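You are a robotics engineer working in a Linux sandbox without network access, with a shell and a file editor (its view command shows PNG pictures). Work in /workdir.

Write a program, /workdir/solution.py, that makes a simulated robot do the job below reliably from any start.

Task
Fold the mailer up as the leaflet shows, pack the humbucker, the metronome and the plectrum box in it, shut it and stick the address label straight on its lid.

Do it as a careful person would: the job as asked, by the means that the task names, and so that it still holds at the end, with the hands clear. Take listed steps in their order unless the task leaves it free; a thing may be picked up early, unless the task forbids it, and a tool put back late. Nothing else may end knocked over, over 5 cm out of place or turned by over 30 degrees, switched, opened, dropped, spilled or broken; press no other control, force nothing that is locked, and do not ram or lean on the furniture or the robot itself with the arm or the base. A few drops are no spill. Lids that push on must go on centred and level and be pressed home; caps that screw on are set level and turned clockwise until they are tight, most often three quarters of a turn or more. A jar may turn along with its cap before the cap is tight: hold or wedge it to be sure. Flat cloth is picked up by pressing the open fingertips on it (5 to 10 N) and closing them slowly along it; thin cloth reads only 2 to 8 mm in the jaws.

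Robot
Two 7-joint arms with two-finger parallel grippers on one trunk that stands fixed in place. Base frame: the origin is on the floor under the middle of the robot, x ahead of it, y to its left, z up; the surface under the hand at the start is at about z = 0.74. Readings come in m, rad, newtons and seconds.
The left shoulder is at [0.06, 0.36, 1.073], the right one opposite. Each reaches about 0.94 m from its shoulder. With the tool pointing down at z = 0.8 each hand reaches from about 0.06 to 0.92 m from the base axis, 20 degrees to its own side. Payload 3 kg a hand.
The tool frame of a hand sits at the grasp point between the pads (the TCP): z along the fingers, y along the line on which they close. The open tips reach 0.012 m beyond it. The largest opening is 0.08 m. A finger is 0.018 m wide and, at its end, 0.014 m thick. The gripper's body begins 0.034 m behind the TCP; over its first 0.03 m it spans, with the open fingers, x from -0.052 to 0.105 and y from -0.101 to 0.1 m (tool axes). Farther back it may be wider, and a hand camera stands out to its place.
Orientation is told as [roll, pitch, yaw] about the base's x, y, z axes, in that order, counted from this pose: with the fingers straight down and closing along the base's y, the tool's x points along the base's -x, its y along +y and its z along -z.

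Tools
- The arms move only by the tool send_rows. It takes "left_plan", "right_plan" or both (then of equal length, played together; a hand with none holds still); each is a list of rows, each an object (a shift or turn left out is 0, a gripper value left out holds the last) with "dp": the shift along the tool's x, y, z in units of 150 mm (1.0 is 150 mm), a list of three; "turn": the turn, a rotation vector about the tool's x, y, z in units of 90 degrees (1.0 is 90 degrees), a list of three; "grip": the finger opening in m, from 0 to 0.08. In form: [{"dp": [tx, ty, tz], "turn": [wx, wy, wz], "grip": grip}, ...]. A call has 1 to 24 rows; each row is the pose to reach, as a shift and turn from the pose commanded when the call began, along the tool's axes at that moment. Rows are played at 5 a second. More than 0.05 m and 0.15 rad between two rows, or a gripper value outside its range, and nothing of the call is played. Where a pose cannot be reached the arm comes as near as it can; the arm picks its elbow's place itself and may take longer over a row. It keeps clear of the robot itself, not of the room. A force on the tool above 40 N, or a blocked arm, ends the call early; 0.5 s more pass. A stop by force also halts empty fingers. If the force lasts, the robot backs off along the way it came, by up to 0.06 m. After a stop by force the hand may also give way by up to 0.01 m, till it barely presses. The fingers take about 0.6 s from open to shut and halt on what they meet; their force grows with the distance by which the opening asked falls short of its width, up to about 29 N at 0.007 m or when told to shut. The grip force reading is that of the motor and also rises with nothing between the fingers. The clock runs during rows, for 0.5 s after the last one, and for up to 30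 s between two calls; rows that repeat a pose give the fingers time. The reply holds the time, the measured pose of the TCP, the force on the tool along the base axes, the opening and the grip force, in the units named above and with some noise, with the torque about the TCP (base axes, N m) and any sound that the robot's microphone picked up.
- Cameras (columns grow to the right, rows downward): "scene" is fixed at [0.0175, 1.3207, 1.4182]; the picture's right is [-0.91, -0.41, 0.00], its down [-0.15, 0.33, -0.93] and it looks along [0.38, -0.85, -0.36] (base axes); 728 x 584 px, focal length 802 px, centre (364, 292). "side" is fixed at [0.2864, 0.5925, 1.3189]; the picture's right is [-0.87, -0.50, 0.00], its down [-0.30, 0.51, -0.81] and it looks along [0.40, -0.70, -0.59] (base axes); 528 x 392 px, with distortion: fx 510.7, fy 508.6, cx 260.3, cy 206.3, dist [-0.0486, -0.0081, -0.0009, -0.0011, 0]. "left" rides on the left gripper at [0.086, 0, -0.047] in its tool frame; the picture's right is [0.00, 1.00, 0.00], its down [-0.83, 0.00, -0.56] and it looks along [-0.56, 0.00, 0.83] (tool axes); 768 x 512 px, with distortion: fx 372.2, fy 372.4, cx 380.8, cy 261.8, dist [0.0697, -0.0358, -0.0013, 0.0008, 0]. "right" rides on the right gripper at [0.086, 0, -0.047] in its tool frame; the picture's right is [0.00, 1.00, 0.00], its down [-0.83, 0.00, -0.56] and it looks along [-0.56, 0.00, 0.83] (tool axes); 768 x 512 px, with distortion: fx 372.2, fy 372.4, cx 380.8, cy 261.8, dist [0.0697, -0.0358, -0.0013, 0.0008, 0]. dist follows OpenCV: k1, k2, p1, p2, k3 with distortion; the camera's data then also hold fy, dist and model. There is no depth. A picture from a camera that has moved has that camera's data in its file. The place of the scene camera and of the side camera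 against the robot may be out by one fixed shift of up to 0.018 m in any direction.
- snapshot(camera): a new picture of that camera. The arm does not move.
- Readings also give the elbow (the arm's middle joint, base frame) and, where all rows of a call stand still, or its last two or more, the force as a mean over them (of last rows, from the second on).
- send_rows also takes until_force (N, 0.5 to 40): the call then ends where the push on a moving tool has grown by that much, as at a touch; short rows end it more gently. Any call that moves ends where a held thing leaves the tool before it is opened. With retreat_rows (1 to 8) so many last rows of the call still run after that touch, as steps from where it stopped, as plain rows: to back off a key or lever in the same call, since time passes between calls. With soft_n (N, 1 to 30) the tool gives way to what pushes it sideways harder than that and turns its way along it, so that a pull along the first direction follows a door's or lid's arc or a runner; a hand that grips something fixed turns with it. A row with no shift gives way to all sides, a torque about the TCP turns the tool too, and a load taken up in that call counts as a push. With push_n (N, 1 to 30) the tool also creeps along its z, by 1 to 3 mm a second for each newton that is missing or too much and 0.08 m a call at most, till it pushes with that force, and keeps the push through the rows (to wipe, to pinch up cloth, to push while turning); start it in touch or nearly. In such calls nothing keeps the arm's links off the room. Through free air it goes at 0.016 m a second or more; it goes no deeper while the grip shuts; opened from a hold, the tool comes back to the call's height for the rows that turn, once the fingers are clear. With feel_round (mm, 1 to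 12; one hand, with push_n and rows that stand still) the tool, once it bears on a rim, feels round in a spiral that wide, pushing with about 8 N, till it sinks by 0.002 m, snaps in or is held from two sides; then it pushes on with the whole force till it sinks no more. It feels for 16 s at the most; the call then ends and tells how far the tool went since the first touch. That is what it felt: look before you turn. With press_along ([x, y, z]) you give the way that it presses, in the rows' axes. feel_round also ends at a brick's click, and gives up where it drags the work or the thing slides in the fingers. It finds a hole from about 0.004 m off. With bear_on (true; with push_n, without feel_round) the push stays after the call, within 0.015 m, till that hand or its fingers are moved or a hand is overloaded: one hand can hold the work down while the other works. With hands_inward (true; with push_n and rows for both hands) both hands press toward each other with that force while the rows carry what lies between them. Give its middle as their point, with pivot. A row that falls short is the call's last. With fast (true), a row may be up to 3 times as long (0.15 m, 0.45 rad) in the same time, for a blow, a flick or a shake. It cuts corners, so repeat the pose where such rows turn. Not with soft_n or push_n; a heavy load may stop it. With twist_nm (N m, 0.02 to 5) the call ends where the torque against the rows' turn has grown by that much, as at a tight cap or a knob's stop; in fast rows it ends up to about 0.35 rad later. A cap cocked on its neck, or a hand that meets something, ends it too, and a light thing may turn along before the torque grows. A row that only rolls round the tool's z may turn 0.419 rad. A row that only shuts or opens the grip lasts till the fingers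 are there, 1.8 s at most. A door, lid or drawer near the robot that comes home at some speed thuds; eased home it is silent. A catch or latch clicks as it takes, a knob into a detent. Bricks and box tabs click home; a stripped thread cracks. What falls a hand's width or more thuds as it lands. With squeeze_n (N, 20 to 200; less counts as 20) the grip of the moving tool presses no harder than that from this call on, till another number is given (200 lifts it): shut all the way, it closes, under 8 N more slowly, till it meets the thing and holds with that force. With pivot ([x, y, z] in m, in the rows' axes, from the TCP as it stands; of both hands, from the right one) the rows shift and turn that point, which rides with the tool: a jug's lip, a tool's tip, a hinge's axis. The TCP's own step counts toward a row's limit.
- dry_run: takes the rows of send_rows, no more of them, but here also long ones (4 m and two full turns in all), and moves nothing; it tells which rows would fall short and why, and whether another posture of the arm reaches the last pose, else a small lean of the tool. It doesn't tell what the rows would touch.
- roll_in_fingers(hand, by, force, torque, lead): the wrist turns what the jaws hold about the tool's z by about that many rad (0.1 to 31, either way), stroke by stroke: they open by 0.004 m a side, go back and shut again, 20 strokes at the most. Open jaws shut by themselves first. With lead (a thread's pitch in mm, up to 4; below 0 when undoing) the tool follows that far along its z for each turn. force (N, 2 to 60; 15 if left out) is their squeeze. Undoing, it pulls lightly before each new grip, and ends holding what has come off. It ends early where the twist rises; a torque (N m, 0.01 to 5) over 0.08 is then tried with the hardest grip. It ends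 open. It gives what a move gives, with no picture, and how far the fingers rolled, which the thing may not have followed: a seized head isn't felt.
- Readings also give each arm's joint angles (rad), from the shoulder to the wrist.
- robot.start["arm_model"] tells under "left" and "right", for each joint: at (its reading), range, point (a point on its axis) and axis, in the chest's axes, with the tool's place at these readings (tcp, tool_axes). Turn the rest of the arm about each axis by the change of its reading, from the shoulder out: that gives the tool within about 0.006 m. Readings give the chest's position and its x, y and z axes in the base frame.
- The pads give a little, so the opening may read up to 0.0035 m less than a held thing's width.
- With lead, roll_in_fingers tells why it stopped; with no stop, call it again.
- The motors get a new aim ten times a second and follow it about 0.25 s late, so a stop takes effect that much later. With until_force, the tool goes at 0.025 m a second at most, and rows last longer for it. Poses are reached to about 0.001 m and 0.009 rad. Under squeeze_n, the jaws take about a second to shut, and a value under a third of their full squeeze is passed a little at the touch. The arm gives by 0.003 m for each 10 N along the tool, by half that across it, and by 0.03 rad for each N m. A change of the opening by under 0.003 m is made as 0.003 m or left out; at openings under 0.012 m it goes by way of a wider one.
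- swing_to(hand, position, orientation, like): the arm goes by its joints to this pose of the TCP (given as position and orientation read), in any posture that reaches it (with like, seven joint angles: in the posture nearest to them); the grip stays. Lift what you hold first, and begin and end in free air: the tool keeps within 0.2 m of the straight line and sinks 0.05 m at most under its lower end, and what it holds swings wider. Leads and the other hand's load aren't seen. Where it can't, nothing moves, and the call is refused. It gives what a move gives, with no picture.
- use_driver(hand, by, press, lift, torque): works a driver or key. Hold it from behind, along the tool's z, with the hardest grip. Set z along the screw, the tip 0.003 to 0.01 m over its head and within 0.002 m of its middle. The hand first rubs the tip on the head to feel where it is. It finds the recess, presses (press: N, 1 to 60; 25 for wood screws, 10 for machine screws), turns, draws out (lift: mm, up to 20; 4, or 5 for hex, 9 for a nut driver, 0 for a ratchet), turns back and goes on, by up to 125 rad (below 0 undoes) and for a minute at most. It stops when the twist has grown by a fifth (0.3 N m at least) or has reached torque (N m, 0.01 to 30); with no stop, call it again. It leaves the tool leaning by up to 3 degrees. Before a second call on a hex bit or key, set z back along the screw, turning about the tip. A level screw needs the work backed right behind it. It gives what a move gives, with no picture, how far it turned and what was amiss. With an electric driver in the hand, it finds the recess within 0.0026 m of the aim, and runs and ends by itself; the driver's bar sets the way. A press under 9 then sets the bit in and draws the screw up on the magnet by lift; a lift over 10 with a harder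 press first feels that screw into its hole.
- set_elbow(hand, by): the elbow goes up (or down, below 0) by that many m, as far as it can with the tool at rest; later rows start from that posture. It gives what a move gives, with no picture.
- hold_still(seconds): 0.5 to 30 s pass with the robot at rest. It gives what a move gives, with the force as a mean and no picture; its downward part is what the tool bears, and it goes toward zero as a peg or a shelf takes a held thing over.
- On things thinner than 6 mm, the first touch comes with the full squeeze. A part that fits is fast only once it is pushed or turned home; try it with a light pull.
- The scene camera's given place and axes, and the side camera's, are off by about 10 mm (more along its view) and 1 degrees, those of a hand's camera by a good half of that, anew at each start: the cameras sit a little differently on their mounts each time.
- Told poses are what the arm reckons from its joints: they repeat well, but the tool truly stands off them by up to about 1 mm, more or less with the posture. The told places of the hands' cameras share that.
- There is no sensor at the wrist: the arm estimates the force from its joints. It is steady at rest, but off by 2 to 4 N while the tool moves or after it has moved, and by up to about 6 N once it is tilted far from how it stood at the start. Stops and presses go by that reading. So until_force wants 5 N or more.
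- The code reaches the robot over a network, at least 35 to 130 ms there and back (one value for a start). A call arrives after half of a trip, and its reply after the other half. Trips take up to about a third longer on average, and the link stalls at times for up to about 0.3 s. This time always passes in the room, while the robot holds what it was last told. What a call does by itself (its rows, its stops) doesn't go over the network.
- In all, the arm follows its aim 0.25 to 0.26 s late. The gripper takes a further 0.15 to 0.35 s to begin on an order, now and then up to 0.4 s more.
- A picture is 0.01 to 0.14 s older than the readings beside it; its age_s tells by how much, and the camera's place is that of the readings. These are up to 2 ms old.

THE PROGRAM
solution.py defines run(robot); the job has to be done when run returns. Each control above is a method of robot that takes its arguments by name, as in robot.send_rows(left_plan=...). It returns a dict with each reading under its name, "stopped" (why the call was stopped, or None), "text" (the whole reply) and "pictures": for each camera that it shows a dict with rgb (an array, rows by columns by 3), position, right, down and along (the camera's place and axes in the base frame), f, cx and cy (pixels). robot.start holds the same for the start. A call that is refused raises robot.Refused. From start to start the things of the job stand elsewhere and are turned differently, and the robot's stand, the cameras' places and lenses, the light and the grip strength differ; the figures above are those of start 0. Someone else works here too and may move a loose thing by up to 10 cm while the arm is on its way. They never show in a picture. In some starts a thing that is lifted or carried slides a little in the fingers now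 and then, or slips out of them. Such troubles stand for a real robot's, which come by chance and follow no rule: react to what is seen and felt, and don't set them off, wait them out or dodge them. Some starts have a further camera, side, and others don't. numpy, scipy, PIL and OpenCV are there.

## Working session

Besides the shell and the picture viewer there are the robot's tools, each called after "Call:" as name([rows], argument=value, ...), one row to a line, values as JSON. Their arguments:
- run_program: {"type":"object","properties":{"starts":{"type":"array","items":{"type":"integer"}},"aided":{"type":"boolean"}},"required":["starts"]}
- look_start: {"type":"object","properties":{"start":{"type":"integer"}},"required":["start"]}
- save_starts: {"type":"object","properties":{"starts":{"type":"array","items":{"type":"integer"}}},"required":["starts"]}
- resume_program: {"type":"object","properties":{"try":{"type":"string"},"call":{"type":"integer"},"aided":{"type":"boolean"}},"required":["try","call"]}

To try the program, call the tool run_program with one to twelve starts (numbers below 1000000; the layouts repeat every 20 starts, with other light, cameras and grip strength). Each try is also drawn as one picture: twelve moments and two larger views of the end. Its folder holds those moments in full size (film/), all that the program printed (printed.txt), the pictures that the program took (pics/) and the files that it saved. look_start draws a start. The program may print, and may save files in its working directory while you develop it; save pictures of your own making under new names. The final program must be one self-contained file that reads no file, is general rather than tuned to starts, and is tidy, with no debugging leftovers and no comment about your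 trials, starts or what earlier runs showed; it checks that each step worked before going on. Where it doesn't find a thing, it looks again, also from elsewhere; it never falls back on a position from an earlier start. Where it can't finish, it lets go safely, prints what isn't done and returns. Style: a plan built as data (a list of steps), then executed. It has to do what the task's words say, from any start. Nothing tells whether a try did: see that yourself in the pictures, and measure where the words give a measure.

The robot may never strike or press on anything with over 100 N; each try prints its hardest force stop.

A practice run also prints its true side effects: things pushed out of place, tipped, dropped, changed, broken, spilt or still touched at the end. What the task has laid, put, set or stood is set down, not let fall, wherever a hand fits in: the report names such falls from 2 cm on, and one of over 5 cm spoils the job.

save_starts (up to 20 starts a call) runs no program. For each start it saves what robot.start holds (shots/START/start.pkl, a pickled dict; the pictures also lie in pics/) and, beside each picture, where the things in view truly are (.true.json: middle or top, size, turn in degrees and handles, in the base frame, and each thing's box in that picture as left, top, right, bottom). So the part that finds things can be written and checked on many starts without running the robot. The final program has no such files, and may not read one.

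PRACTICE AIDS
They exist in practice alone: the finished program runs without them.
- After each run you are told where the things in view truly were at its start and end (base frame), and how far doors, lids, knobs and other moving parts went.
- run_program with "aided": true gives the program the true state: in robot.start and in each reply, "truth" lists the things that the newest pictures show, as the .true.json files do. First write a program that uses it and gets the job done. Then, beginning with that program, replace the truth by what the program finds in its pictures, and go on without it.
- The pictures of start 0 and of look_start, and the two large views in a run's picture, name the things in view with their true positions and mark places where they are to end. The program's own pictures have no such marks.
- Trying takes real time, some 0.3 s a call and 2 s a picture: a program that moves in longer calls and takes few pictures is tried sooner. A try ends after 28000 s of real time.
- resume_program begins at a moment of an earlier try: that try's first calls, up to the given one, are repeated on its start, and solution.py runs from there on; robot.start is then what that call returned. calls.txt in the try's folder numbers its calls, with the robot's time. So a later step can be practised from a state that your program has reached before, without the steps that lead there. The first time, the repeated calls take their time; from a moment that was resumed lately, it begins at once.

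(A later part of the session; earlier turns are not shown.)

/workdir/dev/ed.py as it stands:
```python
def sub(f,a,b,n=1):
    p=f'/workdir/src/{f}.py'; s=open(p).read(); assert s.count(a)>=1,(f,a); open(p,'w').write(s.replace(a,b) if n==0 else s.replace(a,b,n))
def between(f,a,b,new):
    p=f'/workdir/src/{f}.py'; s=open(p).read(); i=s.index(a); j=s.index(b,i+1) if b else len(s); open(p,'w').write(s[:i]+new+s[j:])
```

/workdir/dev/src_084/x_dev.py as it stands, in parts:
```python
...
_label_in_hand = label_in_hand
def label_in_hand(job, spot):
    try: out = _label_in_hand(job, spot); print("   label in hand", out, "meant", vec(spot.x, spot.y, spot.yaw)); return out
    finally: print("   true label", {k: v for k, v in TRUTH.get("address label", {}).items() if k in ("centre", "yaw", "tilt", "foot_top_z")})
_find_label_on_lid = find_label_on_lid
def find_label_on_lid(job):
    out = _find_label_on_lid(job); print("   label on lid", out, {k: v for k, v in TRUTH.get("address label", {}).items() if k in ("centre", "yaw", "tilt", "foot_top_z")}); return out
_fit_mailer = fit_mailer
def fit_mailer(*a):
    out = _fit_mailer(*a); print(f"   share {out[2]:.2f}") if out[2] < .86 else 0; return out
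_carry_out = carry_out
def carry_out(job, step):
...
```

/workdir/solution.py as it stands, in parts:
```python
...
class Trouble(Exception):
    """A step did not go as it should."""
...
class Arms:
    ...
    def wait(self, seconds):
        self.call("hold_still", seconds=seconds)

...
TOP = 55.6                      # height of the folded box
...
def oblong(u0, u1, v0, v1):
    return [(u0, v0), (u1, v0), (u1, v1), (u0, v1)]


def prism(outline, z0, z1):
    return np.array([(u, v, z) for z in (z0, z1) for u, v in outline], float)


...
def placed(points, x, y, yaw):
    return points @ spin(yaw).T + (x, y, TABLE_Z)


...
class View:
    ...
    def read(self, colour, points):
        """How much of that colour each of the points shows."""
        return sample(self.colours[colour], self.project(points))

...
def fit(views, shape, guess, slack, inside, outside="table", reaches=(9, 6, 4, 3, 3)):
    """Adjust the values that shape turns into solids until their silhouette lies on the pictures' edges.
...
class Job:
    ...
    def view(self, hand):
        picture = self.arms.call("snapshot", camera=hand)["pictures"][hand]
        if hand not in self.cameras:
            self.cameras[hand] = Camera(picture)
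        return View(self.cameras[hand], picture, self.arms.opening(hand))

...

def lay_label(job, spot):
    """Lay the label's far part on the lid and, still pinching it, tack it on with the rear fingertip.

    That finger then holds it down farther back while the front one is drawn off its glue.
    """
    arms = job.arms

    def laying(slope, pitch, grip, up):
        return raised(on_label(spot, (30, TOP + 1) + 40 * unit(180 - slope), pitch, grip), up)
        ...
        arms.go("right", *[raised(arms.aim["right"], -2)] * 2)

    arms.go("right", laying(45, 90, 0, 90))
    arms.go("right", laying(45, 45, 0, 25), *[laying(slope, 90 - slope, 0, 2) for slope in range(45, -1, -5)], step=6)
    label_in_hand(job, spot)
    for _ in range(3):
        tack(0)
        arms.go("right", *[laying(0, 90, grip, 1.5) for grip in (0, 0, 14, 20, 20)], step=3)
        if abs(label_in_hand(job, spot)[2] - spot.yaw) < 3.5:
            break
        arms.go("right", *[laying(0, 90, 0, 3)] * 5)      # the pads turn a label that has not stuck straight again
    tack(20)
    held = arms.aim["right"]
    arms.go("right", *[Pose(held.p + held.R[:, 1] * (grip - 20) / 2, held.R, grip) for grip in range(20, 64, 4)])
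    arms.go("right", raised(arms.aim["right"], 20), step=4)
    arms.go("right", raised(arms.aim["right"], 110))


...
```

```bash
cd /workdir; for r in runs/090_*; do echo "## $r"; grep -v "^ *$\|share\|true label" $r/printed.txt | sed 's/  */ /g; s/\[ /[/g' | cut -c1-230; done
```

```text
## runs/090_start203
seen True [453.1 -344. -96.1] [454. -343. -96.]
[48] peel_label p[-29.4 3.4 81.2] aim[-29.7 3.6 81. ] F[0.6 -0.6 0. ] w80.0
[49] peel_label p[-29.9 20.3 106.3] aim[-29.8 20.3 106.5] F[0.5 -1.2 -0.3] w80.0
[50] peel_label p[-30. -3.8 93.2] aim[-29.8 -3.7 93.3] F[1.4 -0.7 0.2] w14.2
[51] peel_label p[-29.6 -10. 93. ] aim[-29.8 -10.7 93.3] F[1.1 4. -0.6] w0.4
[52] peel_label p[-23. -11.4 106.5] aim[-22.8 -10.7 106. ] F[-0.1 0.8 -0.3] w0.3
[53] peel_label p[-29.1 14.6 143.9] aim[-29.8 15. 143.8] F[2. -0.9 -0.5] w0.3
[54] peel_label p[-94. 36.5 188. ] aim[-94.1 37. 187.8] F[2. 1. 0.] w0.3
[56] lay_label p[-29.8 73.4 212.9] aim[-29.7 73.7 212.6] F[-1.9 -0.1 -0.2] w0.3 true [-2.8 73. 182. ] yaw -0.9 tilt 90 [0.89, 0.955]
[59] lay_label p[-29.4 62.1 96.5] aim[-29.7 62. 96.3] F[-0.2 2.4 1. ] w0.3 true [-0.7 72.2 86. ] yaw 0.1 tilt 3 [0.815, 0.838]
 label in hand [524.9 -350.9 -96.1] meant [524.7 -351.7 -96.1]
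[63] tack p[-29.9 66.4 98.6] aim[-29.7 66.9 98.6] F[1.4 0.8 -0.1] w0.3 true [-0.6 71.2 87. ] yaw 0.1 tilt 12 [0.815, 0.839]
[65] tack p[-30. 66.6 94. ] aim[-30. 66.6 94. ] F[1. 0.7 1.3] w0.3 true [0.4 71.3 85. ] yaw -0.9 tilt 0 [0.815, 0.835]
[67] tack p[-30.1 66.6 93.8] aim[-30. 66.6 92. ] F[1.6 -0.7 5.6] w0.3 true [0.4 71.3 85. ] yaw -0.9 tilt 0 [0.815, 0.835]
[69] lay_label p[-29.3 72.2 96. ] aim[-29.8 72. 95.8] F[-0.3 -0.7 -1.1] w20.4 true [-0.6 71.2 85. ] yaw -0.9 tilt 0 [0.815, 0.835]
 label in hand [523.7 -351.4 -96.6] meant [524.7 -351.7 -96.1]
[73] tack p[-29.7 76.8 96.3] aim[-29.7 76.5 95.9] F[2.5 -0.5 2.5] w20.4 true [-0.6 71.2 85. ] yaw -0.9 tilt 0 [0.815, 0.835]
[75] tack p[-30. 77.1 96.2] aim[-30. 77.1 96.2] F[1.2 -1.5 1.8] w20.3 true [-0.6 71.2 85. ] yaw -0.9 tilt 0 [0.815, 0.835]
[77] tack p[-30. 77. 96.] aim[-30. 77.1 94.2] F[0.4 0.1 5.1] w20.3 true [-0.6 71.2 85. ] yaw -0.9 tilt 0 [0.815, 0.835]
[79] lay_label p[-29.9 58.4 101.2] aim[-29.9 57.9 99.6] F[1.1 0.5 5.8] w59.5 true [-1.6 71.1 75. ] yaw -0.9 tilt 0 [0.815, 0.816]
[81] lay_label p[-29. 57.3 118.9] aim[-29.9 57.9 119.6] F[-0.1 -0. -2. ] w59.8 true [-1.6 71.1 75. ] yaw -0.9 tilt 0 [0.815, 0.816]
[83] lay_label p[-28.9 58. 229.3] aim[-29.9 57.9 229.6] F[0.7 0.3 0.3] w59.8 true [-1.6 71.1 75. ] yaw -0.9 tilt 0 [0.815, 0.816]
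## runs/090_start206
seen True [484.3 -410.4 -61.4] [483. -409. -61.]
[48] peel_label p[-30.2 3.8 81.2] aim[-29.8 3.6 81. ] F[-1.8 0.7 -2.2] w80.0
[49] peel_label p[-29.7 20.1 105.8] aim[-29.7 20.3 106.5] F[-2.3 0.6 -0.3] w80.0
[50] peel_label p[-30.6 -3.5 93. ] aim[-29.8 -3.7 93.3] F[-3.2 0.7 0.3] w13.6
[51] peel_label p[-29.4 -11. 93.4] aim[-29.7 -10.7 93.3] F[1.2 0.5 -0.1] w0.3
[52] peel_label p[-22.9 -10.6 105.6] aim[-22.8 -10.7 106. ] F[-1.1 0.3 -2.2] w0.3
[53] peel_label p[-29.3 15.7 144. ] aim[-29.7 15. 143.8] F[-1.1 0.5 -0.5] w0.3
[54] peel_label p[-68.5 54.6 187.9] aim[-68.1 55. 187.8] F[-0.4 0.3 -0.6] w0.3
[56] lay_label p[-29.3 73.5 212.7] aim[-29.7 73.7 212.6] F[-1.6 0.3 -1.1] w0.3 true [-0.6 72.9 186. ] yaw 0.4 tilt 90 [0.895, 0.957]
[59] lay_label p[-30.2 62.4 95.8] aim[-29.8 62. 96.3] F[-1.2 0.1 -1. ] w0.3 true [0.9 77.8 87. ] yaw -0.6 tilt 6 [0.815, 0.839]
 label in hand [547.3 -377.3 -62.1] meant [547.5 -376. -61.4]
[63] tack p[-29.9 66.8 99.1] aim[-29.8 66.9 98.6] F[-0.4 0.7 -0.4] w0.3 true [1.8 77.3 88. ] yaw 0.4 tilt 17 [0.815, 0.841]
[65] tack p[-29.6 67.2 93.6] aim[-29.6 67.2 93.6] F[-0.2 0.8 1.2] w0.3 true [1.8 77.3 85. ] yaw 0.4 tilt 0 [0.815, 0.835]
[67] tack p[-29.5 67.3 93.6] aim[-29.6 67.2 91.6] F[-0.6 -0.7 5.7] w0.3 true [1.8 77.3 85. ] yaw 0.4 tilt 0 [0.815, 0.835]
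[69] lay_label p[-30.3 71.8 95.2] aim[-29.7 72. 95.8] F[0.3 0.4 -1.1] w20.1 true [2.3 78.2 86. ] yaw 0.4 tilt 1 [0.815, 0.836]
 label in hand [547.8 -377.2 -61.3] meant [547.5 -376. -61.4]
[73] tack p[-29.6 76.7 96.2] aim[-29.8 76.5 95.9] F[-0.4 -1.2 1.8] w20.1 true [2.3 78.2 85. ] yaw 0.4 tilt 0 [0.815, 0.835]
[75] tack p[-29.7 76.7 96.2] aim[-29.7 76.7 96.2] F[-1.3 -1.5 1. ] w20.1 true [2.3 78.2 85. ] yaw 0.4 tilt 0 [0.815, 0.835]
[77] tack p[-29.8 76.9 96. ] aim[-29.7 76.7 94.2] F[-1.2 -1.8 4.3] w19.8 true [2.3 78.2 85. ] yaw 0.4 tilt 0 [0.815, 0.835]
[79] lay_label p[-30.1 58.3 101.5] aim[-29.8 57.5 99.6] F[0.5 0.5 5.1] w59.5 true [-1.1 72. 75. ] yaw 0.4 tilt 0 [0.815, 0.816]
[81] lay_label p[-30.3 57.1 119.2] aim[-29.8 57.5 119.6] F[-1.6 -0.3 -2.4] w59.8 true [-1.1 72. 75. ] yaw 0.4 tilt 0 [0.815, 0.816]
[83] lay_label p[-29.7 57.6 229.3] aim[-29.8 57.5 229.6] F[-0.2 0.6 -1.4] w59.8 true [-1.1 72. 75. ] yaw 0.4 tilt 0 [0.815, 0.816]
## runs/090_start210
seen True [629.1 -360.7 -70.5] [629. -360. -70.]
[48] peel_label p[-30.4 2.6 80.7] aim[-29.8 3.6 81. ] F[0.7 0.9 1. ] w80.0
[49] peel_label p[-30.4 19.6 106.6] aim[-29.8 20.3 106.5] F[1.7 -0.2 -0.4] w80.0
[50] peel_label p[-29.7 -3.9 93.9] aim[-29.8 -3.7 93.3] F[-0.5 3.1 -1.5] w14.0
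[51] peel_label p[-30.6 -10.1 94.9] aim[-29.8 -10.7 93.3] F[1.7 5.8 0.7] w0.3
[52] peel_label p[-23.1 -11.4 106.7] aim[-22.8 -10.7 106. ] F[0.9 2.5 -1.5] w0.3
[53] peel_label p[-29.1 14.3 144.8] aim[-29.8 15. 143.8] F[0.3 0.8 -1. ] w0.3
[54] peel_label p[-85.9 19.6 188.6] aim[-86.3 20.1 187.8] F[-0.1 1.8 -0.9] w0.3
[56] lay_label p[-28.8 72.9 212.9] aim[-29.8 73.7 212.6] F[0.1 0.8 -0.3] w0.3 true [2.6 72.2 185. ] yaw -0.5 tilt 91 [0.892, 0.958]
[59] lay_label p[-30. 61.8 97.2] aim[-29.8 62. 96.3] F[1.1 2.8 1.9] w0.3 true [2.6 75.4 86. ] yaw -0.5 tilt 1 [0.815, 0.838]
 label in hand [696.8 -339. -70.9] meant [697. -336.7 -70.5]
[63] tack p[-30.3 65.4 99.1] aim[-29.8 66.9 98.6] F[1.4 1.7 -1.2] w0.3 true [1.9 73.5 86. ] yaw 0.5 tilt 6 [0.815, 0.837]
[65] tack p[-30.1 66.6 96.6] aim[-30.1 66.6 96.6] F[1.9 -0.1 -1. ] w0.3 true [2.3 74.4 85. ] yaw 0.5 tilt 0 [0.815, 0.835]
[67] tack p[-30.2 66.6 96.5] aim[-30.1 66.6 94.6] F[1.5 -1.5 3.4] w0.3 true [2.3 74.4 85. ] yaw 0.5 tilt 0 [0.815, 0.835]
[69] lay_label p[-29.7 72. 95.8] aim[-29.8 72. 95.8] F[0.8 -0.8 -1.4] w20.4 true [2.3 74.4 85. ] yaw 0.5 tilt 0 [0.815, 0.835]
 label in hand [696.2 -339.3 -70.5] meant [697. -336.7 -70.5]
[73] tack p[-29.6 76.1 96.6] aim[-29.8 76.5 95.9] F[2.7 2.9 -0.3] w20.5 true [2.3 74.4 85. ] yaw 0.5 tilt 0 [0.815, 0.835]
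[75] tack p[-29.8 76.2 96.5] aim[-29.8 76.2 96.5] F[1.7 0. -0.8] w20.2 true [2.3 74.4 85. ] yaw 0.5 tilt 0 [0.815, 0.835]
[77] tack p[-29.7 76.5 96.4] aim[-29.8 76.2 94.5] F[1.6 -0.5 2.8] w19.8 true [2.3 74.4 85. ] yaw 0.5 tilt 0 [0.815, 0.835]
[79] lay_label p[-29.7 58.6 101.8] aim[-29.8 56.9 99.8] F[0.7 5.4 1.6] w60.5 true [0.9 70.6 75. ] yaw 0.5 tilt 0 [0.815, 0.816]
[81] lay_label p[-30. 57.2 119.4] aim[-29.8 56.9 119.8] F[0. 2.8 -2.7] w60.5 true [0.9 70.6 75. ] yaw 0.5 tilt 0 [0.815, 0.816]
[83] lay_label p[-29.7 57.6 229.2] aim[-29.8 56.9 229.8] F[0.4 2.8 -2.5] w60.5 true [0.9 70.6 75. ] yaw 0.5 tilt 0 [0.815, 0.816]
## runs/090_start216
seen True [423. -272.2 -90.5] [423. -272. -91.]
[48] peel_label p[-28.9 4.2 81. ] aim[-29.8 3.6 81. ] F[-2.1 0.2 -0.2] w79.9
[49] peel_label p[-29.3 20.6 106.2] aim[-29.8 20.3 106.5] F[-1.8 0.1 0.4] w79.9
[50] peel_label p[-29.7 -3.1 93.4] aim[-29.8 -3.7 93.3] F[-1. -0.1 -0.3] w14.3
[51] peel_label p[-29.3 -10.3 93.5] aim[-29.7 -10.7 93.3] F[-2.5 -0.8 0.3] w0.3
[52] peel_label p[-21.9 -9.8 106. ] aim[-22.8 -10.7 106. ] F[-0.8 0.3 1.7] w0.3
[53] peel_label p[-29.4 15. 143.6] aim[-29.8 15. 143.8] F[-0.8 0.6 -1.2] w0.3
[54] peel_label p[-91. 76.2 187.7] aim[-90.5 76.2 187.8] F[-1.6 0.9 0.1] w0.3
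[56] lay_label p[-29.2 73.9 213.2] aim[-29.7 73.7 212.6] F[-0.6 0.6 0. ] w0.3 true [0.1 74. 185. ] yaw -0.5 tilt 90 [0.894, 0.957]
[59] lay_label p[-29.8 62.3 96.7] aim[-29.7 62. 96.3] F[-1.8 0.3 -0.1] w0.3 true [-0.9 73. 86. ] yaw 0.5 tilt 4 [0.815, 0.837]
 label in hand [495.3 -273. -90.4] meant [495. -272.9 -90.5]
[63] tack p[-29.3 67.5 98.7] aim[-29.8 66.9 98.6] F[-0.9 -0.6 0.4] w0.3 true [0.1 72. 87. ] yaw 0.5 tilt 9 [0.815, 0.838]
[65] tack p[-29.2 67.5 95. ] aim[-29.2 67.5 95. ] F[-1.9 0.3 0.1] w0.3 true [0.1 72. 85. ] yaw 0.5 tilt 0 [0.815, 0.835]
[67] tack p[-29.3 67.5 94.8] aim[-29.2 67.5 93. ] F[-0.8 -1. 4.6] w0.3 true [0.1 72. 85. ] yaw 0.5 tilt 0 [0.815, 0.835]
[69] lay_label p[-30.1 72. 95.6] aim[-29.7 72. 95.8] F[-0.2 -0.8 0.6] w20.3 true [0.1 72. 85. ] yaw 0.5 tilt 1 [0.815, 0.836]
 label in hand [494.4 -273.7 -90.4] meant [495. -272.9 -90.5]
[73] tack p[-30.2 76. 96.2] aim[-29.8 76.5 95.9] F[0.1 1.1 0.7] w20.3 true [0.1 72. 85. ] yaw 0.5 tilt 0 [0.815, 0.835]
[75] tack p[-30.2 76.6 95.7] aim[-30.2 76.6 95.7] F[-0.7 1.2 1.4] w20.2 true [0.1 72. 85. ] yaw 0.5 tilt 0 [0.815, 0.835]
[77] tack p[-30.2 76.7 95.5] aim[-30.2 76.6 93.7] F[-0.2 0.1 5.3] w19.9 true [0.1 72. 85. ] yaw 0.5 tilt 0 [0.815, 0.835]
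[79] lay_label p[-30.5 57.1 100.5] aim[-30.2 57.4 99.2] F[-1.5 -0.7 6.3] w59.6 true [0.1 72. 76. ] yaw 0.5 tilt 0 [0.815, 0.816]
[81] lay_label p[-29.7 56.9 118.7] aim[-30.2 57.4 119.2] F[0.3 -0.1 0.2] w60.2 true [0.1 72. 76. ] yaw 0.5 tilt 0 [0.815, 0.816]
[83] lay_label p[-30.3 56.5 228.5] aim[-30.2 57.4 229.2] F[-1.1 1.1 -0.7] w60.2 true [0.1 72. 76. ] yaw 0.5 tilt 0 [0.815, 0.816]
```

```bash
cd /workdir && cat > /tmp/e4.py <<'EOF'
exec(open('dev/ed.py').read())
between('i_label','def label_in_hand','def lay_label','''def label_in_hand(job, spot):
    """The place of the label whose far part the right hand holds flat on the lid, or None."""
    job.arms.wait(0.5)
    solid = prism(oblong(-40, 40, -10, 30), TOP, TOP + 0.5)
    place, share = fit([job.view("right")], lambda place: [placed(solid, *place)], (spot.x, spot.y, spot.yaw),
                       (10, 10, 15), "white", "not white", (45, 24, 12, 6, 4))
    return place if share > 0.3 else None


''')
sub('i_label','''    label_in_hand(job, spot)
    for _''','''    if label_in_hand(job, spot) is None:
        raise Trouble("the label is not in the fingers")
    for _''')
sub('i_label','''        if abs(label_in_hand(job, spot)[2] - spot.yaw) < 3.5:
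''','''        place = label_in_hand(job, spot)
        if place is None or abs(place[2] - spot.yaw) < 3.5:
''')
EOF
python /tmp/e4.py; ./build.sh src/x_dev.py; rm -rf dev/src_091; cp -r src dev/src_091; python -m pyflakes solution.py 2>/dev/null | head
```

```text
(no output)
```

Call:
run_program(starts=[222,224,227,229,231,232,233,234,235,237,238,239])

```text
start 222: the program ran to its end; ended at 1176 s after 704 calls; force stops 0; side effects: none; picture: runs/091_start222/film.png
truly, at the start (base frame, m): mailer middle [0.535, -0.042, 0.741], turned 113.0 degrees; humbucker middle [0.409, 0.287, 0.75], turned -94.0 degrees; mailer inside top [0.531, -0.044, 0.743], turned 113.0 degrees; metronome middle [0.547, 0.25, 0.749], turned -79.0 degrees; plectrum box middle [0.701, 0.053, 0.749], turned -112.0 degrees; address label middle [0.676, -0.323, 0.816], turned -82.0 degrees; mailer left inner wall middle [0.608, -0.211, 0.741], turned to -0.0 degrees (shut 90.0, open 0.0); mailer left wall top middle [0.596, -0.184, 0.741], turned to -0.0 degrees (shut 90.0, open 0.0); mailer left outer wall middle [0.584, -0.157, 0.741], turned to -0.0 degrees (shut 90.0, open 0.0); label feeder middle [0.728, -0.316, 0.777], turned -82.0 degrees; mailer left back ear middle [0.511, -0.18, 0.741], turned to 0.0 degrees (shut 90.0, open 0.0); power plug middle [0.587, 0.351, 0.745], turned 90.0 degrees; power plug middle [0.587, 0.393, 0.745], turned 90.0 degrees; mailer left front ear middle [0.651, -0.119, 0.741], turned to -0.0 degrees (shut 90.0, open 0.0); patch plug middle [0.594, 0.437, 0.746], turned 90.0 degrees; mailer left lid wing middle [0.434, -0.201, 0.741], turned to 0.0 degrees (shut 90.0, open 0.0)
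truly, at the end (base frame, m): mailer middle [0.52, 0.061, 0.741], turned -90.0 degrees; humbucker middle [0.52, 0.105, 0.753], turned 1.0 degrees; mailer inside top [0.524, 0.061, 0.743], turned -90.0 degrees; metronome middle [0.542, 0.032, 0.752], turned -90.0 degrees; plectrum box middle [0.502, 0.031, 0.752], turned -91.0 degrees; address label middle [0.515, 0.043, 0.794], turned -90.0 degrees; mailer left wall top middle [0.52, 0.156, 0.794], turned to 94.4 degrees (shut 90.0, open 0.0); mailer right wall top middle [0.52, -0.034, 0.794], turned to 91.8 degrees (shut 90.0, open 0.0); mailer left outer wall middle [0.52, 0.16, 0.768], turned to 89.5 degrees (shut 90.0, open 0.0); mailer right outer wall middle [0.52, -0.037, 0.768], turned to 89.5 degrees (shut 90.0, open 0.0); mailer left lid wing middle [0.521, 0.146, 0.773], turned to 95.2 degrees (shut 90.0, open 0.0); mailer right lid wing middle [0.521, -0.024, 0.773], turned to 94.7 degrees (shut 90.0, open 0.0); mailer right inner wall middle [0.52, -0.03, 0.769], turned to 87.4 degrees (shut 90.0, open 0.0); mailer left inner wall middle [0.52, 0.153, 0.768], turned to 84.8 degrees (shut 90.0, open 0.0); mailer left front ear middle [0.49, 0.156, 0.767], turned to 89.4 degrees (shut 90.0, open 0.0); mailer right front ear middle [0.491, -0.034, 0.767], turned to 89.4 degrees (shut 90.0, open 0.0)
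truly, parts that move: mailer left inner wall turns from 90 (shut) to 0 (open) degrees: -0 at the start, -0.3 to 110.1 on the way, 84.8 at the end; mailer left wall top turns from 90 (shut) to 0 (open) degrees: -0 at the start, -0.4 to 95.6 on the way, 94.4 at the end; mailer left outer wall turns from 90 (shut) to 0 (open) degrees: -0 at the start, -0.1 to 90.5 on the way, 89.5 at the end; mailer left back ear turns from 90 (shut) to 0 (open) degrees: 0 at the start, -4.9 to 140.5 on the way, 89.4 at the end; mailer left front ear turns from 90 (shut) to 0 (open) degrees: -0 at the start, -0.6 to 149.6 on the way, 89.4 at the end; mailer left lid wing turns from 90 (shut) to 0 (open) degrees: 0 at the start, -0.6 to 161.6 on the way, 95.2 at the end; mailer right inner wall turns from 90 (shut) to 0 (open) degrees: 0 at the start, 0 to 106 on the way, 87.4 at the end; mailer right wall top turns from 90 (shut) to 0 (open) degrees: 0 at the start, 0 to 99.4 on the way, 91.8 at the end

start 224: the program ran to its end; ended at 918 s after 558 calls; force stops 0; side effects: none; picture: runs/091_start224/film.png
truly, at the start (base frame, m): mailer middle [0.597, -0.07, 0.741], turned 40.0 degrees; humbucker middle [0.501, 0.316, 0.75], turned -64.0 degrees; mailer inside top [0.595, -0.067, 0.743], turned 40.0 degrees; metronome middle [0.687, 0.213, 0.749], turned -113.0 degrees; plectrum box middle [0.584, 0.261, 0.749], turned 143.0 degrees; address label middle [0.523, -0.366, 0.816], turned -119.0 degrees; power lead middle [0.525, 0.422, 0.742]; power plug middle [0.637, 0.401, 0.745], turned 90.0 degrees; mailer left outer wall middle [0.501, -0.149, 0.741], turned to -0.0 degrees (shut 90.0, open 0.0); mailer left wall top middle [0.478, -0.168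, 0.741], turned to -0.0 degrees (shut 90.0, open 0.0); power plug middle [0.637, 0.443, 0.745], turned 90.0 degrees; mailer left inner wall middle [0.455, -0.187, 0.741], turned to 0.0 degrees (shut 90.0, open 0.0); mailer left front ear middle [0.556, -0.204, 0.741], turned to -0.0 degrees (shut 90.0, open 0.0); mailer left back ear middle [0.458, -0.085, 0.741], turned to 0.0 degrees (shut 90.0, open 0.0); patch plug middle [0.644, 0.487, 0.746], turned 90.0 degrees; patch lead middle [0.523, 0.509, 0.743]
truly, at the end (base frame, m): mailer middle [0.574, 0.05, 0.741], turned -86.0 degrees; humbucker middle [0.572, 0.094, 0.753], turned 5.0 degrees; mailer inside top [0.577, 0.051, 0.743], turned -86.0 degrees; metronome middle [0.44, 0.269, 0.749], turned -87.0 degrees; plectrum box middle [0.58, 0.347, 0.749], turned 15.0 degrees; address label middle [0.523, -0.366, 0.816], turned -119.0 degrees; mailer left lid wing middle [0.596, 0.158, 0.84], turned to 0.8 degrees (shut 90.0, open 0.0); mailer tuck flap middle [0.573, 0.05, 0.905], turned to -0.3 degrees (shut 90.0, open 0.0); mailer left wall top middle [0.567, 0.145, 0.795], turned to 90.3 degrees (shut 90.0, open 0.0); mailer left front ear middle [0.538, 0.143, 0.766], turned to 89.4 degrees (shut 90.0, open 0.0); mailer left outer wall middle [0.566, 0.149, 0.768], turned to 89.5 degrees (shut 90.0, open 0.0); mailer lid middle [0.604, 0.053, 0.84], turned to 25.8 degrees (shut 90.0, open 0.0); mailer left inner wall middle [0.567, 0.142, 0.769], turned to 88.9 degrees (shut 90.0, open 0.0); mailer right lid wing middle [0.612, -0.053, 0.84], turned to -1.2 degrees (shut 90.0, open 0.0); mailer left back ear middle [0.596, 0.147, 0.767], turned to 89.4 degrees (shut 90.0, open 0.0); label feeder middle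 [0.569, -0.392, 0.777], turned -119.0 degrees
truly, parts that move: mailer left outer wall turns from 90 (shut) to 0 (open) degrees: -0 at the start, -0.1 to 90.6 on the way, 89.5 at the end; mailer left wall top turns from 90 (shut) to 0 (open) degrees: -0 at the start, -0.4 to 91.7 on the way, 90.3 at the end; mailer left inner wall turns from 90 (shut) to 0 (open) degrees: 0 at the start, -0.2 to 110.2 on the way, 88.9 at the end; mailer left front ear turns from 90 (shut) to 0 (open) degrees: -0 at the start, -2 to 151.1 on the way, 89.4 at the end; mailer left back ear turns from 90 (shut) to 0 (open) degrees: 0 at the start, -4.9 to 137.8 on the way, 89.4 at the end; mailer front wall turns from 90 (shut) to 0 (open) degrees: 0 at the start, -4.3 to 135.3 on the way, 91.1 at the end; mailer back wall turns from 90 (shut) to 0 (open) degrees: -0 at the start, -1.7 to 90.7 on the way, 89.5 at the end; mailer left lid wing turns from 90 (shut) to 0 (open) degrees: 0 at the start, -1.9 to 0.8 on the way, 0.8 at the end

start 227: the program ran to its end; ended at 1171 s after 684 calls; force stops 1, the hardest at 40 N; side effects: none; picture: runs/091_start227/film.png
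truly, at the start (base frame, m): mailer middle [0.446, -0.116, 0.741], turned -113.0 degrees; humbucker middle [0.549, 0.197, 0.75], turned 87.0 degrees; mailer inside top [0.449, -0.118, 0.743], turned -113.0 degrees; metronome middle [0.435, 0.356, 0.749], turned 5.0 degrees; plectrum box middle [0.611, 0.312, 0.749], turned -25.0 degrees; address label middle [0.581, -0.386, 0.816], turned -61.0 degrees; mailer tuck flap middle [0.655, -0.205, 0.741], turned to -0.0 degrees (shut 90.0, open 0.0); mailer lid middle [0.588, -0.176, 0.741], turned to -0.0 degrees (shut 90.0, open 0.0); label feeder middle [0.628, -0.36, 0.777], turned -61.0 degrees; mailer right lid wing middle [0.547, -0.274, 0.741], turned to 0.0 degrees (shut 90.0, open 0.0); mailer left lid wing middle [0.63, -0.079, 0.741], turned to 0.0 degrees (shut 90.0, open 0.0); mailer back wall middle [0.518, -0.147, 0.741], turned to -0.0 degrees (shut 90.0, open 0.0); power plug middle [0.537, 0.401, 0.745], turned 90.0 degrees; leaflet middle [0.813, -0.022, 0.873], turned -82.0 degrees; mailer right back ear middle [0.471, -0.254, 0.741], turned to 0.0 degrees (shut 90.0, open 0.0); power plug middle [0.537, 0.443, 0.745], turned 90.0 degrees
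truly, at the end (base frame, m): mailer middle [0.501, 0.062, 0.741], turned -91.0 degrees; humbucker middle [0.503, 0.104, 0.753], turned 179.0 degrees; mailer inside top [0.505, 0.062, 0.743], turned -91.0 degrees; metronome middle [0.525, 0.035, 0.752], turned 90.0 degrees; plectrum box middle [0.486, 0.034, 0.752], turned -91.0 degrees; address label middle [0.501, 0.048, 0.794], turned -91.0 degrees; mailer left wall top middle [0.503, 0.157, 0.794], turned to 94.4 degrees (shut 90.0, open 0.0); mailer right wall top middle [0.499, -0.033, 0.794], turned to 92.3 degrees (shut 90.0, open 0.0); mailer left outer wall middle [0.503, 0.161, 0.768], turned to 89.5 degrees (shut 90.0, open 0.0); mailer right outer wall middle [0.499, -0.036, 0.768], turned to 89.5 degrees (shut 90.0, open 0.0); mailer left lid wing middle [0.503, 0.148, 0.773], turned to 94.6 degrees (shut 90.0, open 0.0); mailer right lid wing middle [0.5, -0.024, 0.773], turned to 94.0 degrees (shut 90.0, open 0.0); mailer right inner wall middle [0.499, -0.029, 0.769], turned to 86.9 degrees (shut 90.0, open 0.0); mailer left inner wall middle [0.503, 0.154, 0.768], turned to 84.8 degrees (shut 90.0, open 0.0); mailer left front ear middle [0.473, 0.158, 0.767], turned to 89.4 degrees (shut 90.0, open 0.0); mailer right front ear middle [0.47, -0.032, 0.767], turned to 89.4 degrees (shut 90.0, open 0.0)
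truly, parts that move: mailer tuck flap turns from 90 (shut) to 0 (open) degrees: -0 at the start, -0.3 to 122.6 on the way, 88 at the end; mailer lid turns from 90 (shut) to 0 (open) degrees: -0 at the start, -0.9 to 91.5 on the way, 91.5 at the end; mailer right lid wing turns from 90 (shut) to 0 (open) degrees: 0 at the start, 0 to 163.9 on the way, 94 at the end; mailer left lid wing turns from 90 (shut) to 0 (open) degrees: 0 at the start, -0.7 to 160.3 on the way, 94.6 at the end; mailer back wall turns from 90 (shut) to 0 (open) degrees: -0 at the start, -1.6 to 91.6 on the way, 91.1 at the end; mailer right back ear turns from 90 (shut) to 0 (open) degrees: 0 at the start, -1 to 149.2 on the way, 89.4 at the end; mailer left back ear turns from 90 (shut) to 0 (open) degrees: 0 at the start, -4.9 to 140.2 on the way, 89.4 at the end; mailer right outer wall turns from 90 (shut) to 0 (open) degrees: -0 at the start, -0 to 90.5 on the way, 89.5 at the end

start 229: the program ran to its end; ended at 1154 s after 709 calls; force stops 0; side effects: none; picture: runs/091_start229/film.png
truly, at the start (base frame, m): mailer middle [0.509, -0.061, 0.741], turned 40.0 degrees; humbucker middle [0.526, 0.279, 0.75], turned -17.0 degrees; mailer inside top [0.507, -0.058, 0.743], turned 40.0 degrees; metronome middle [0.417, 0.269, 0.749], turned -151.0 degrees; plectrum box middle [0.742, 0.317, 0.749], turned -160.0 degrees; address label middle [0.631, -0.321, 0.816], turned -90.0 degrees; label feeder middle [0.684, -0.321, 0.777], turned -90.0 degrees; power plug middle [0.587, 0.451, 0.745], turned 90.0 degrees; power plug middle [0.587, 0.493, 0.745], turned 90.0 degrees; mailer right lid wing middle [0.489, 0.126, 0.741], turned to 0.0 degrees (shut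 90.0, open 0.0); mailer front wall middle [0.56, -0.12, 0.741], turned to 0.0 degrees (shut 90.0, open 0.0); power lead middle [0.475, 0.472, 0.742]; mailer right back ear middle [0.549, 0.074, 0.741], turned to 0.0 degrees (shut 90.0, open 0.0); patch plug middle [0.594, 0.537, 0.746], turned 90.0 degrees; mailer right front ear middle [0.648, -0.043, 0.741], turned to -0.0 degrees (shut 90.0, open 0.0); mailer left front ear middle [0.47, -0.195, 0.741], turned to -0.0 degrees (shut 90.0, open 0.0)
truly, at the end (base frame, m): mailer middle [0.515, 0.061, 0.741], turned -91.0 degrees; humbucker middle [0.518, 0.103, 0.753], turned 0.0 degrees; mailer inside top [0.519, 0.061, 0.743], turned -91.0 degrees; metronome middle [0.539, 0.032, 0.752], turned -90.0 degrees; plectrum box middle [0.498, 0.033, 0.752], turned -91.0 degrees; address label middle [0.512, 0.044, 0.794], turned -90.0 degrees; mailer left wall top middle [0.516, 0.157, 0.794], turned to 94.6 degrees (shut 90.0, open 0.0); mailer right wall top middle [0.514, -0.034, 0.794], turned to 91.0 degrees (shut 90.0, open 0.0); mailer left outer wall middle [0.516, 0.16, 0.768], turned to 89.5 degrees (shut 90.0, open 0.0); mailer right outer wall middle [0.514, -0.037, 0.768], turned to 89.5 degrees (shut 90.0, open 0.0); mailer left lid wing middle [0.517, 0.147, 0.773], turned to 95.2 degrees (shut 90.0, open 0.0); mailer right lid wing middle [0.515, -0.024, 0.773], turned to 95.1 degrees (shut 90.0, open 0.0); mailer left inner wall middle [0.516, 0.153, 0.768], turned to 84.6 degrees (shut 90.0, open 0.0); mailer right inner wall middle [0.514, -0.03, 0.769], turned to 88.2 degrees (shut 90.0, open 0.0); mailer left front ear middle [0.487, 0.157, 0.767], turned to 89.4 degrees (shut 90.0, open 0.0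); mailer left back ear middle [0.545, 0.156, 0.766], turned to 89.4 degrees (shut 90.0, open 0.0)
truly, parts that move: mailer right lid wing turns from 90 (shut) to 0 (open) degrees: 0 at the start, 0 to 161.3 on the way, 95.1 at the end; mailer front wall turns from 90 (shut) to 0 (open) degrees: 0 at the start, -2.8 to 134.6 on the way, 89.3 at the end; mailer right back ear turns from 90 (shut) to 0 (open) degrees: 0 at the start, -1 to 145.4 on the way, 89.4 at the end; mailer right front ear turns from 90 (shut) to 0 (open) degrees: -0 at the start, -0 to 156.4 on the way, 89.4 at the end; mailer left front ear turns from 90 (shut) to 0 (open) degrees: -0 at the start, -0.8 to 150.9 on the way, 89.4 at the end; mailer tuck flap turns from 90 (shut) to 0 (open) degrees: -0 at the start, -1.2 to 124.7 on the way, 88 at the end; mailer lid turns from 90 (shut) to 0 (open) degrees: -0 at the start, -0 to 91.5 on the way, 91.5 at the end; mailer back wall turns from 90 (shut) to 0 (open) degrees: -0 at the start, -0.3 to 91.4 on the way, 91.2 at the end

start 231: the program ran to its end; ended at 1098 s after 677 calls; force stops 0; side effects: none; picture: runs/091_start231/film.png
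truly, at the start (base frame, m): mailer middle [0.375, 0.01, 0.741], turned -116.0 degrees; humbucker middle [0.59, 0.361, 0.75], turned 70.0 degrees; mailer inside top [0.378, 0.008, 0.743], turned -116.0 degrees; metronome middle [0.535, 0.266, 0.749], turned -12.0 degrees; plectrum box middle [0.439, 0.265, 0.749], turned -18.0 degrees; address label middle [0.543, -0.342, 0.816], turned -123.0 degrees; leaflet middle [0.792, -0.112, 0.873], turned -90.0 degrees; mailer left inner wall middle [0.454, 0.176, 0.741], turned to 0.0 degrees (shut 90.0, open 0.0); label feeder middle [0.587, -0.371, 0.777], turned -123.0 degrees; mailer left wall top middle [0.442, 0.15, 0.741], turned to -0.0 degrees (shut 90.0, open 0.0); mailer tuck flap middle [0.58, -0.088, 0.741], turned to -0.0 degrees (shut 90.0, open 0.0); mailer left outer wall middle [0.429, 0.123, 0.741], turned to -0.0 degrees (shut 90.0, open 0.0); mailer left front ear middle [0.356, 0.149, 0.741], turned to -0.0 degrees (shut 90.0, open 0.0); mailer left back ear middle [0.495, 0.083, 0.741], turned to 0.0 degrees (shut 90.0, open 0.0); mailer right lid wing middle [0.469, -0.153, 0.741], turned to 0.0 degrees (shut 90.0, open 0.0); mailer lid middle [0.514, -0.057, 0.741], turned to -0.0 degrees (shut 90.0, open 0.0)
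truly, at the end (base frame, m): mailer middle [0.505, 0.062, 0.741], turned -91.0 degrees; humbucker middle [0.508, 0.106, 0.753], turned -1.0 degrees; mailer inside top [0.509, 0.062, 0.743], turned -91.0 degrees; metronome middle [0.528, 0.033, 0.752], turned 89.0 degrees; plectrum box middle [0.488, 0.035, 0.752], turned 88.0 degrees; address label middle [0.504, 0.047, 0.794], turned -89.0 degrees; mailer left wall top middle [0.507, 0.157, 0.794], turned to 94.8 degrees (shut 90.0, open 0.0); mailer right wall top middle [0.504, -0.034, 0.795], turned to 90.5 degrees (shut 90.0, open 0.0); mailer left outer wall middle [0.507, 0.16, 0.768], turned to 89.5 degrees (shut 90.0, open 0.0); mailer right outer wall middle [0.504, -0.037, 0.768], turned to 89.5 degrees (shut 90.0, open 0.0); mailer left lid wing middle [0.507, 0.147, 0.773], turned to 95.5 degrees (shut 90.0, open 0.0); mailer right lid wing middle [0.505, -0.024, 0.773], turned to 93.9 degrees (shut 90.0, open 0.0); mailer left inner wall middle [0.507, 0.153, 0.768], turned to 84.4 degrees (shut 90.0, open 0.0); mailer left front ear middle [0.477, 0.157, 0.767], turned to 89.4 degrees (shut 90.0, open 0.0); mailer right inner wall middle [0.504, -0.03, 0.769], turned to 88.7 degrees (shut 90.0, open 0.0); mailer right front ear middle [0.475, -0.033, 0.767], turned to 89.4 degrees (shut 90.0, open 0.0)
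truly, parts that move: mailer left inner wall turns from 90 (shut) to 0 (open) degrees: 0 at the start, -0.3 to 110.3 on the way, 84.4 at the end; mailer left wall top turns from 90 (shut) to 0 (open) degrees: -0 at the start, -0.4 to 95.6 on the way, 94.8 at the end; mailer tuck flap turns from 90 (shut) to 0 (open) degrees: -0 at the start, -0 to 114.6 on the way, 88 at the end; mailer left outer wall turns from 90 (shut) to 0 (open) degrees: -0 at the start, -0.1 to 90.6 on the way, 89.5 at the end; mailer left front ear turns from 90 (shut) to 0 (open) degrees: -0 at the start, -1.1 to 151 on the way, 89.4 at the end; mailer left back ear turns from 90 (shut) to 0 (open) degrees: 0 at the start, -5.3 to 140.8 on the way, 89.4 at the end; mailer right lid wing turns from 90 (shut) to 0 (open) degrees: 0 at the start, 0 to 159.2 on the way, 93.9 at the end; mailer lid turns from 90 (shut) to 0 (open) degrees: -0 at the start, -0 to 91.5 on the way, 91.5 at the end

start 232: the program ran to its end; ended at 1062 s after 662 calls; force stops 0; side effects: none; picture: runs/091_start232/film.png
truly, at the start (base frame, m): mailer middle [0.44, -0.079, 0.741], turned -95.0 degrees; humbucker middle [0.542, 0.252, 0.75], turned -136.0 degrees; mailer inside top [0.444, -0.08, 0.743], turned -95.0 degrees; metronome middle [0.427, 0.338, 0.749], turned -162.0 degrees; plectrum box middle [0.648, 0.252, 0.749], turned 49.0 degrees; address label middle [0.587, -0.417, 0.816], turned -60.0 degrees; mailer left inner wall middle [0.455, 0.104, 0.741], turned to 0.0 degrees (shut 90.0, open 0.0); power plug middle [0.587, 0.401, 0.745], turned 90.0 degrees; mailer right back ear middle [0.507, -0.202, 0.741], turned to 0.0 degrees (shut 90.0, open 0.0); power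 lead middle [0.475, 0.422, 0.742]; mailer left wall top middle [0.453, 0.075, 0.741], turned to -0.0 degrees (shut 90.0, open 0.0); mailer right outer wall middle [0.43, -0.204, 0.741], turned to -0.0 degrees (shut 90.0, open 0.0); mailer back wall middle [0.518, -0.086, 0.741], turned to -0.0 degrees (shut 90.0, open 0.0); mailer right lid wing middle [0.586, -0.198, 0.741], turned to 0.0 degrees (shut 90.0, open 0.0); mailer right wall top middle [0.428, -0.234, 0.741], turned to 0.0 degrees (shut 90.0, open 0.0); mailer lid middle [0.594, -0.092, 0.741], turned to -0.0 degrees (shut 90.0, open 0.0)
truly, at the end (base frame, m): mailer middle [0.511, 0.062, 0.741], turned -94.0 degrees; humbucker middle [0.517, 0.103, 0.753], turned 175.0 degrees; mailer inside top [0.515, 0.061, 0.743], turned -94.0 degrees; metronome middle [0.533, 0.031, 0.752], turned -94.0 degrees; plectrum box middle [0.493, 0.035, 0.752], turned 86.0 degrees; address label middle [0.509, 0.043, 0.794], turned -92.0 degrees; mailer left wall top middle [0.519, 0.157, 0.794], turned to 94.7 degrees (shut 90.0, open 0.0); mailer right wall top middle [0.504, -0.033, 0.795], turned to 90.2 degrees (shut 90.0, open 0.0); mailer left outer wall middle [0.519, 0.16, 0.768], turned to 89.5 degrees (shut 90.0, open 0.0); mailer left lid wing middle [0.519, 0.147, 0.773], turned to 95.5 degrees (shut 90.0, open 0.0); mailer right outer wall middle [0.504, -0.037, 0.768], turned to 89.5 degrees (shut 90.0, open 0.0); mailer left front ear middle [0.489, 0.159, 0.767], turned to 89.4 degrees (shut 90.0, open 0.0); mailer left inner wall middle [0.518, 0.153, 0.768], turned to 84.5 degrees (shut 90.0, open 0.0); mailer right lid wing middle [0.505, -0.023, 0.773], turned to 96.0 degrees (shut 90.0, open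 0.0); mailer right inner wall middle [0.504, -0.029, 0.769], turned to 89.0 degrees (shut 90.0, open 0.0); mailer right front ear middle [0.475, -0.031, 0.767], turned to 89.4 degrees (shut 90.0, open 0.0)
truly, parts that move: mailer left inner wall turns from 90 (shut) to 0 (open) degrees: 0 at the start, -0.2 to 110.2 on the way, 84.5 at the end; mailer right back ear turns from 90 (shut) to 0 (open) degrees: 0 at the start, -0.9 to 147.7 on the way, 89.4 at the end; mailer left wall top turns from 90 (shut) to 0 (open) degrees: -0 at the start, -0.4 to 95.6 on the way, 94.7 at the end; mailer right outer wall turns from 90 (shut) to 0 (open) degrees: -0 at the start, -0 to 90.5 on the way, 89.5 at the end; mailer back wall turns from 90 (shut) to 0 (open) degrees: -0 at the start, -0.4 to 91.3 on the way, 91.2 at the end; mailer right lid wing turns from 90 (shut) to 0 (open) degrees: 0 at the start, 0 to 162.3 on the way, 96 at the end; mailer right wall top turns from 90 (shut) to 0 (open) degrees: 0 at the start, 0 to 99.4 on the way, 90.2 at the end; mailer lid turns from 90 (shut) to 0 (open) degrees: -0 at the start, -0.1 to 91.5 on the way, 91.5 at the end

start 233: the program ran to its end; ended at 1177 s after 738 calls; force stops 0; side effects: none; picture: runs/091_start233/film.png
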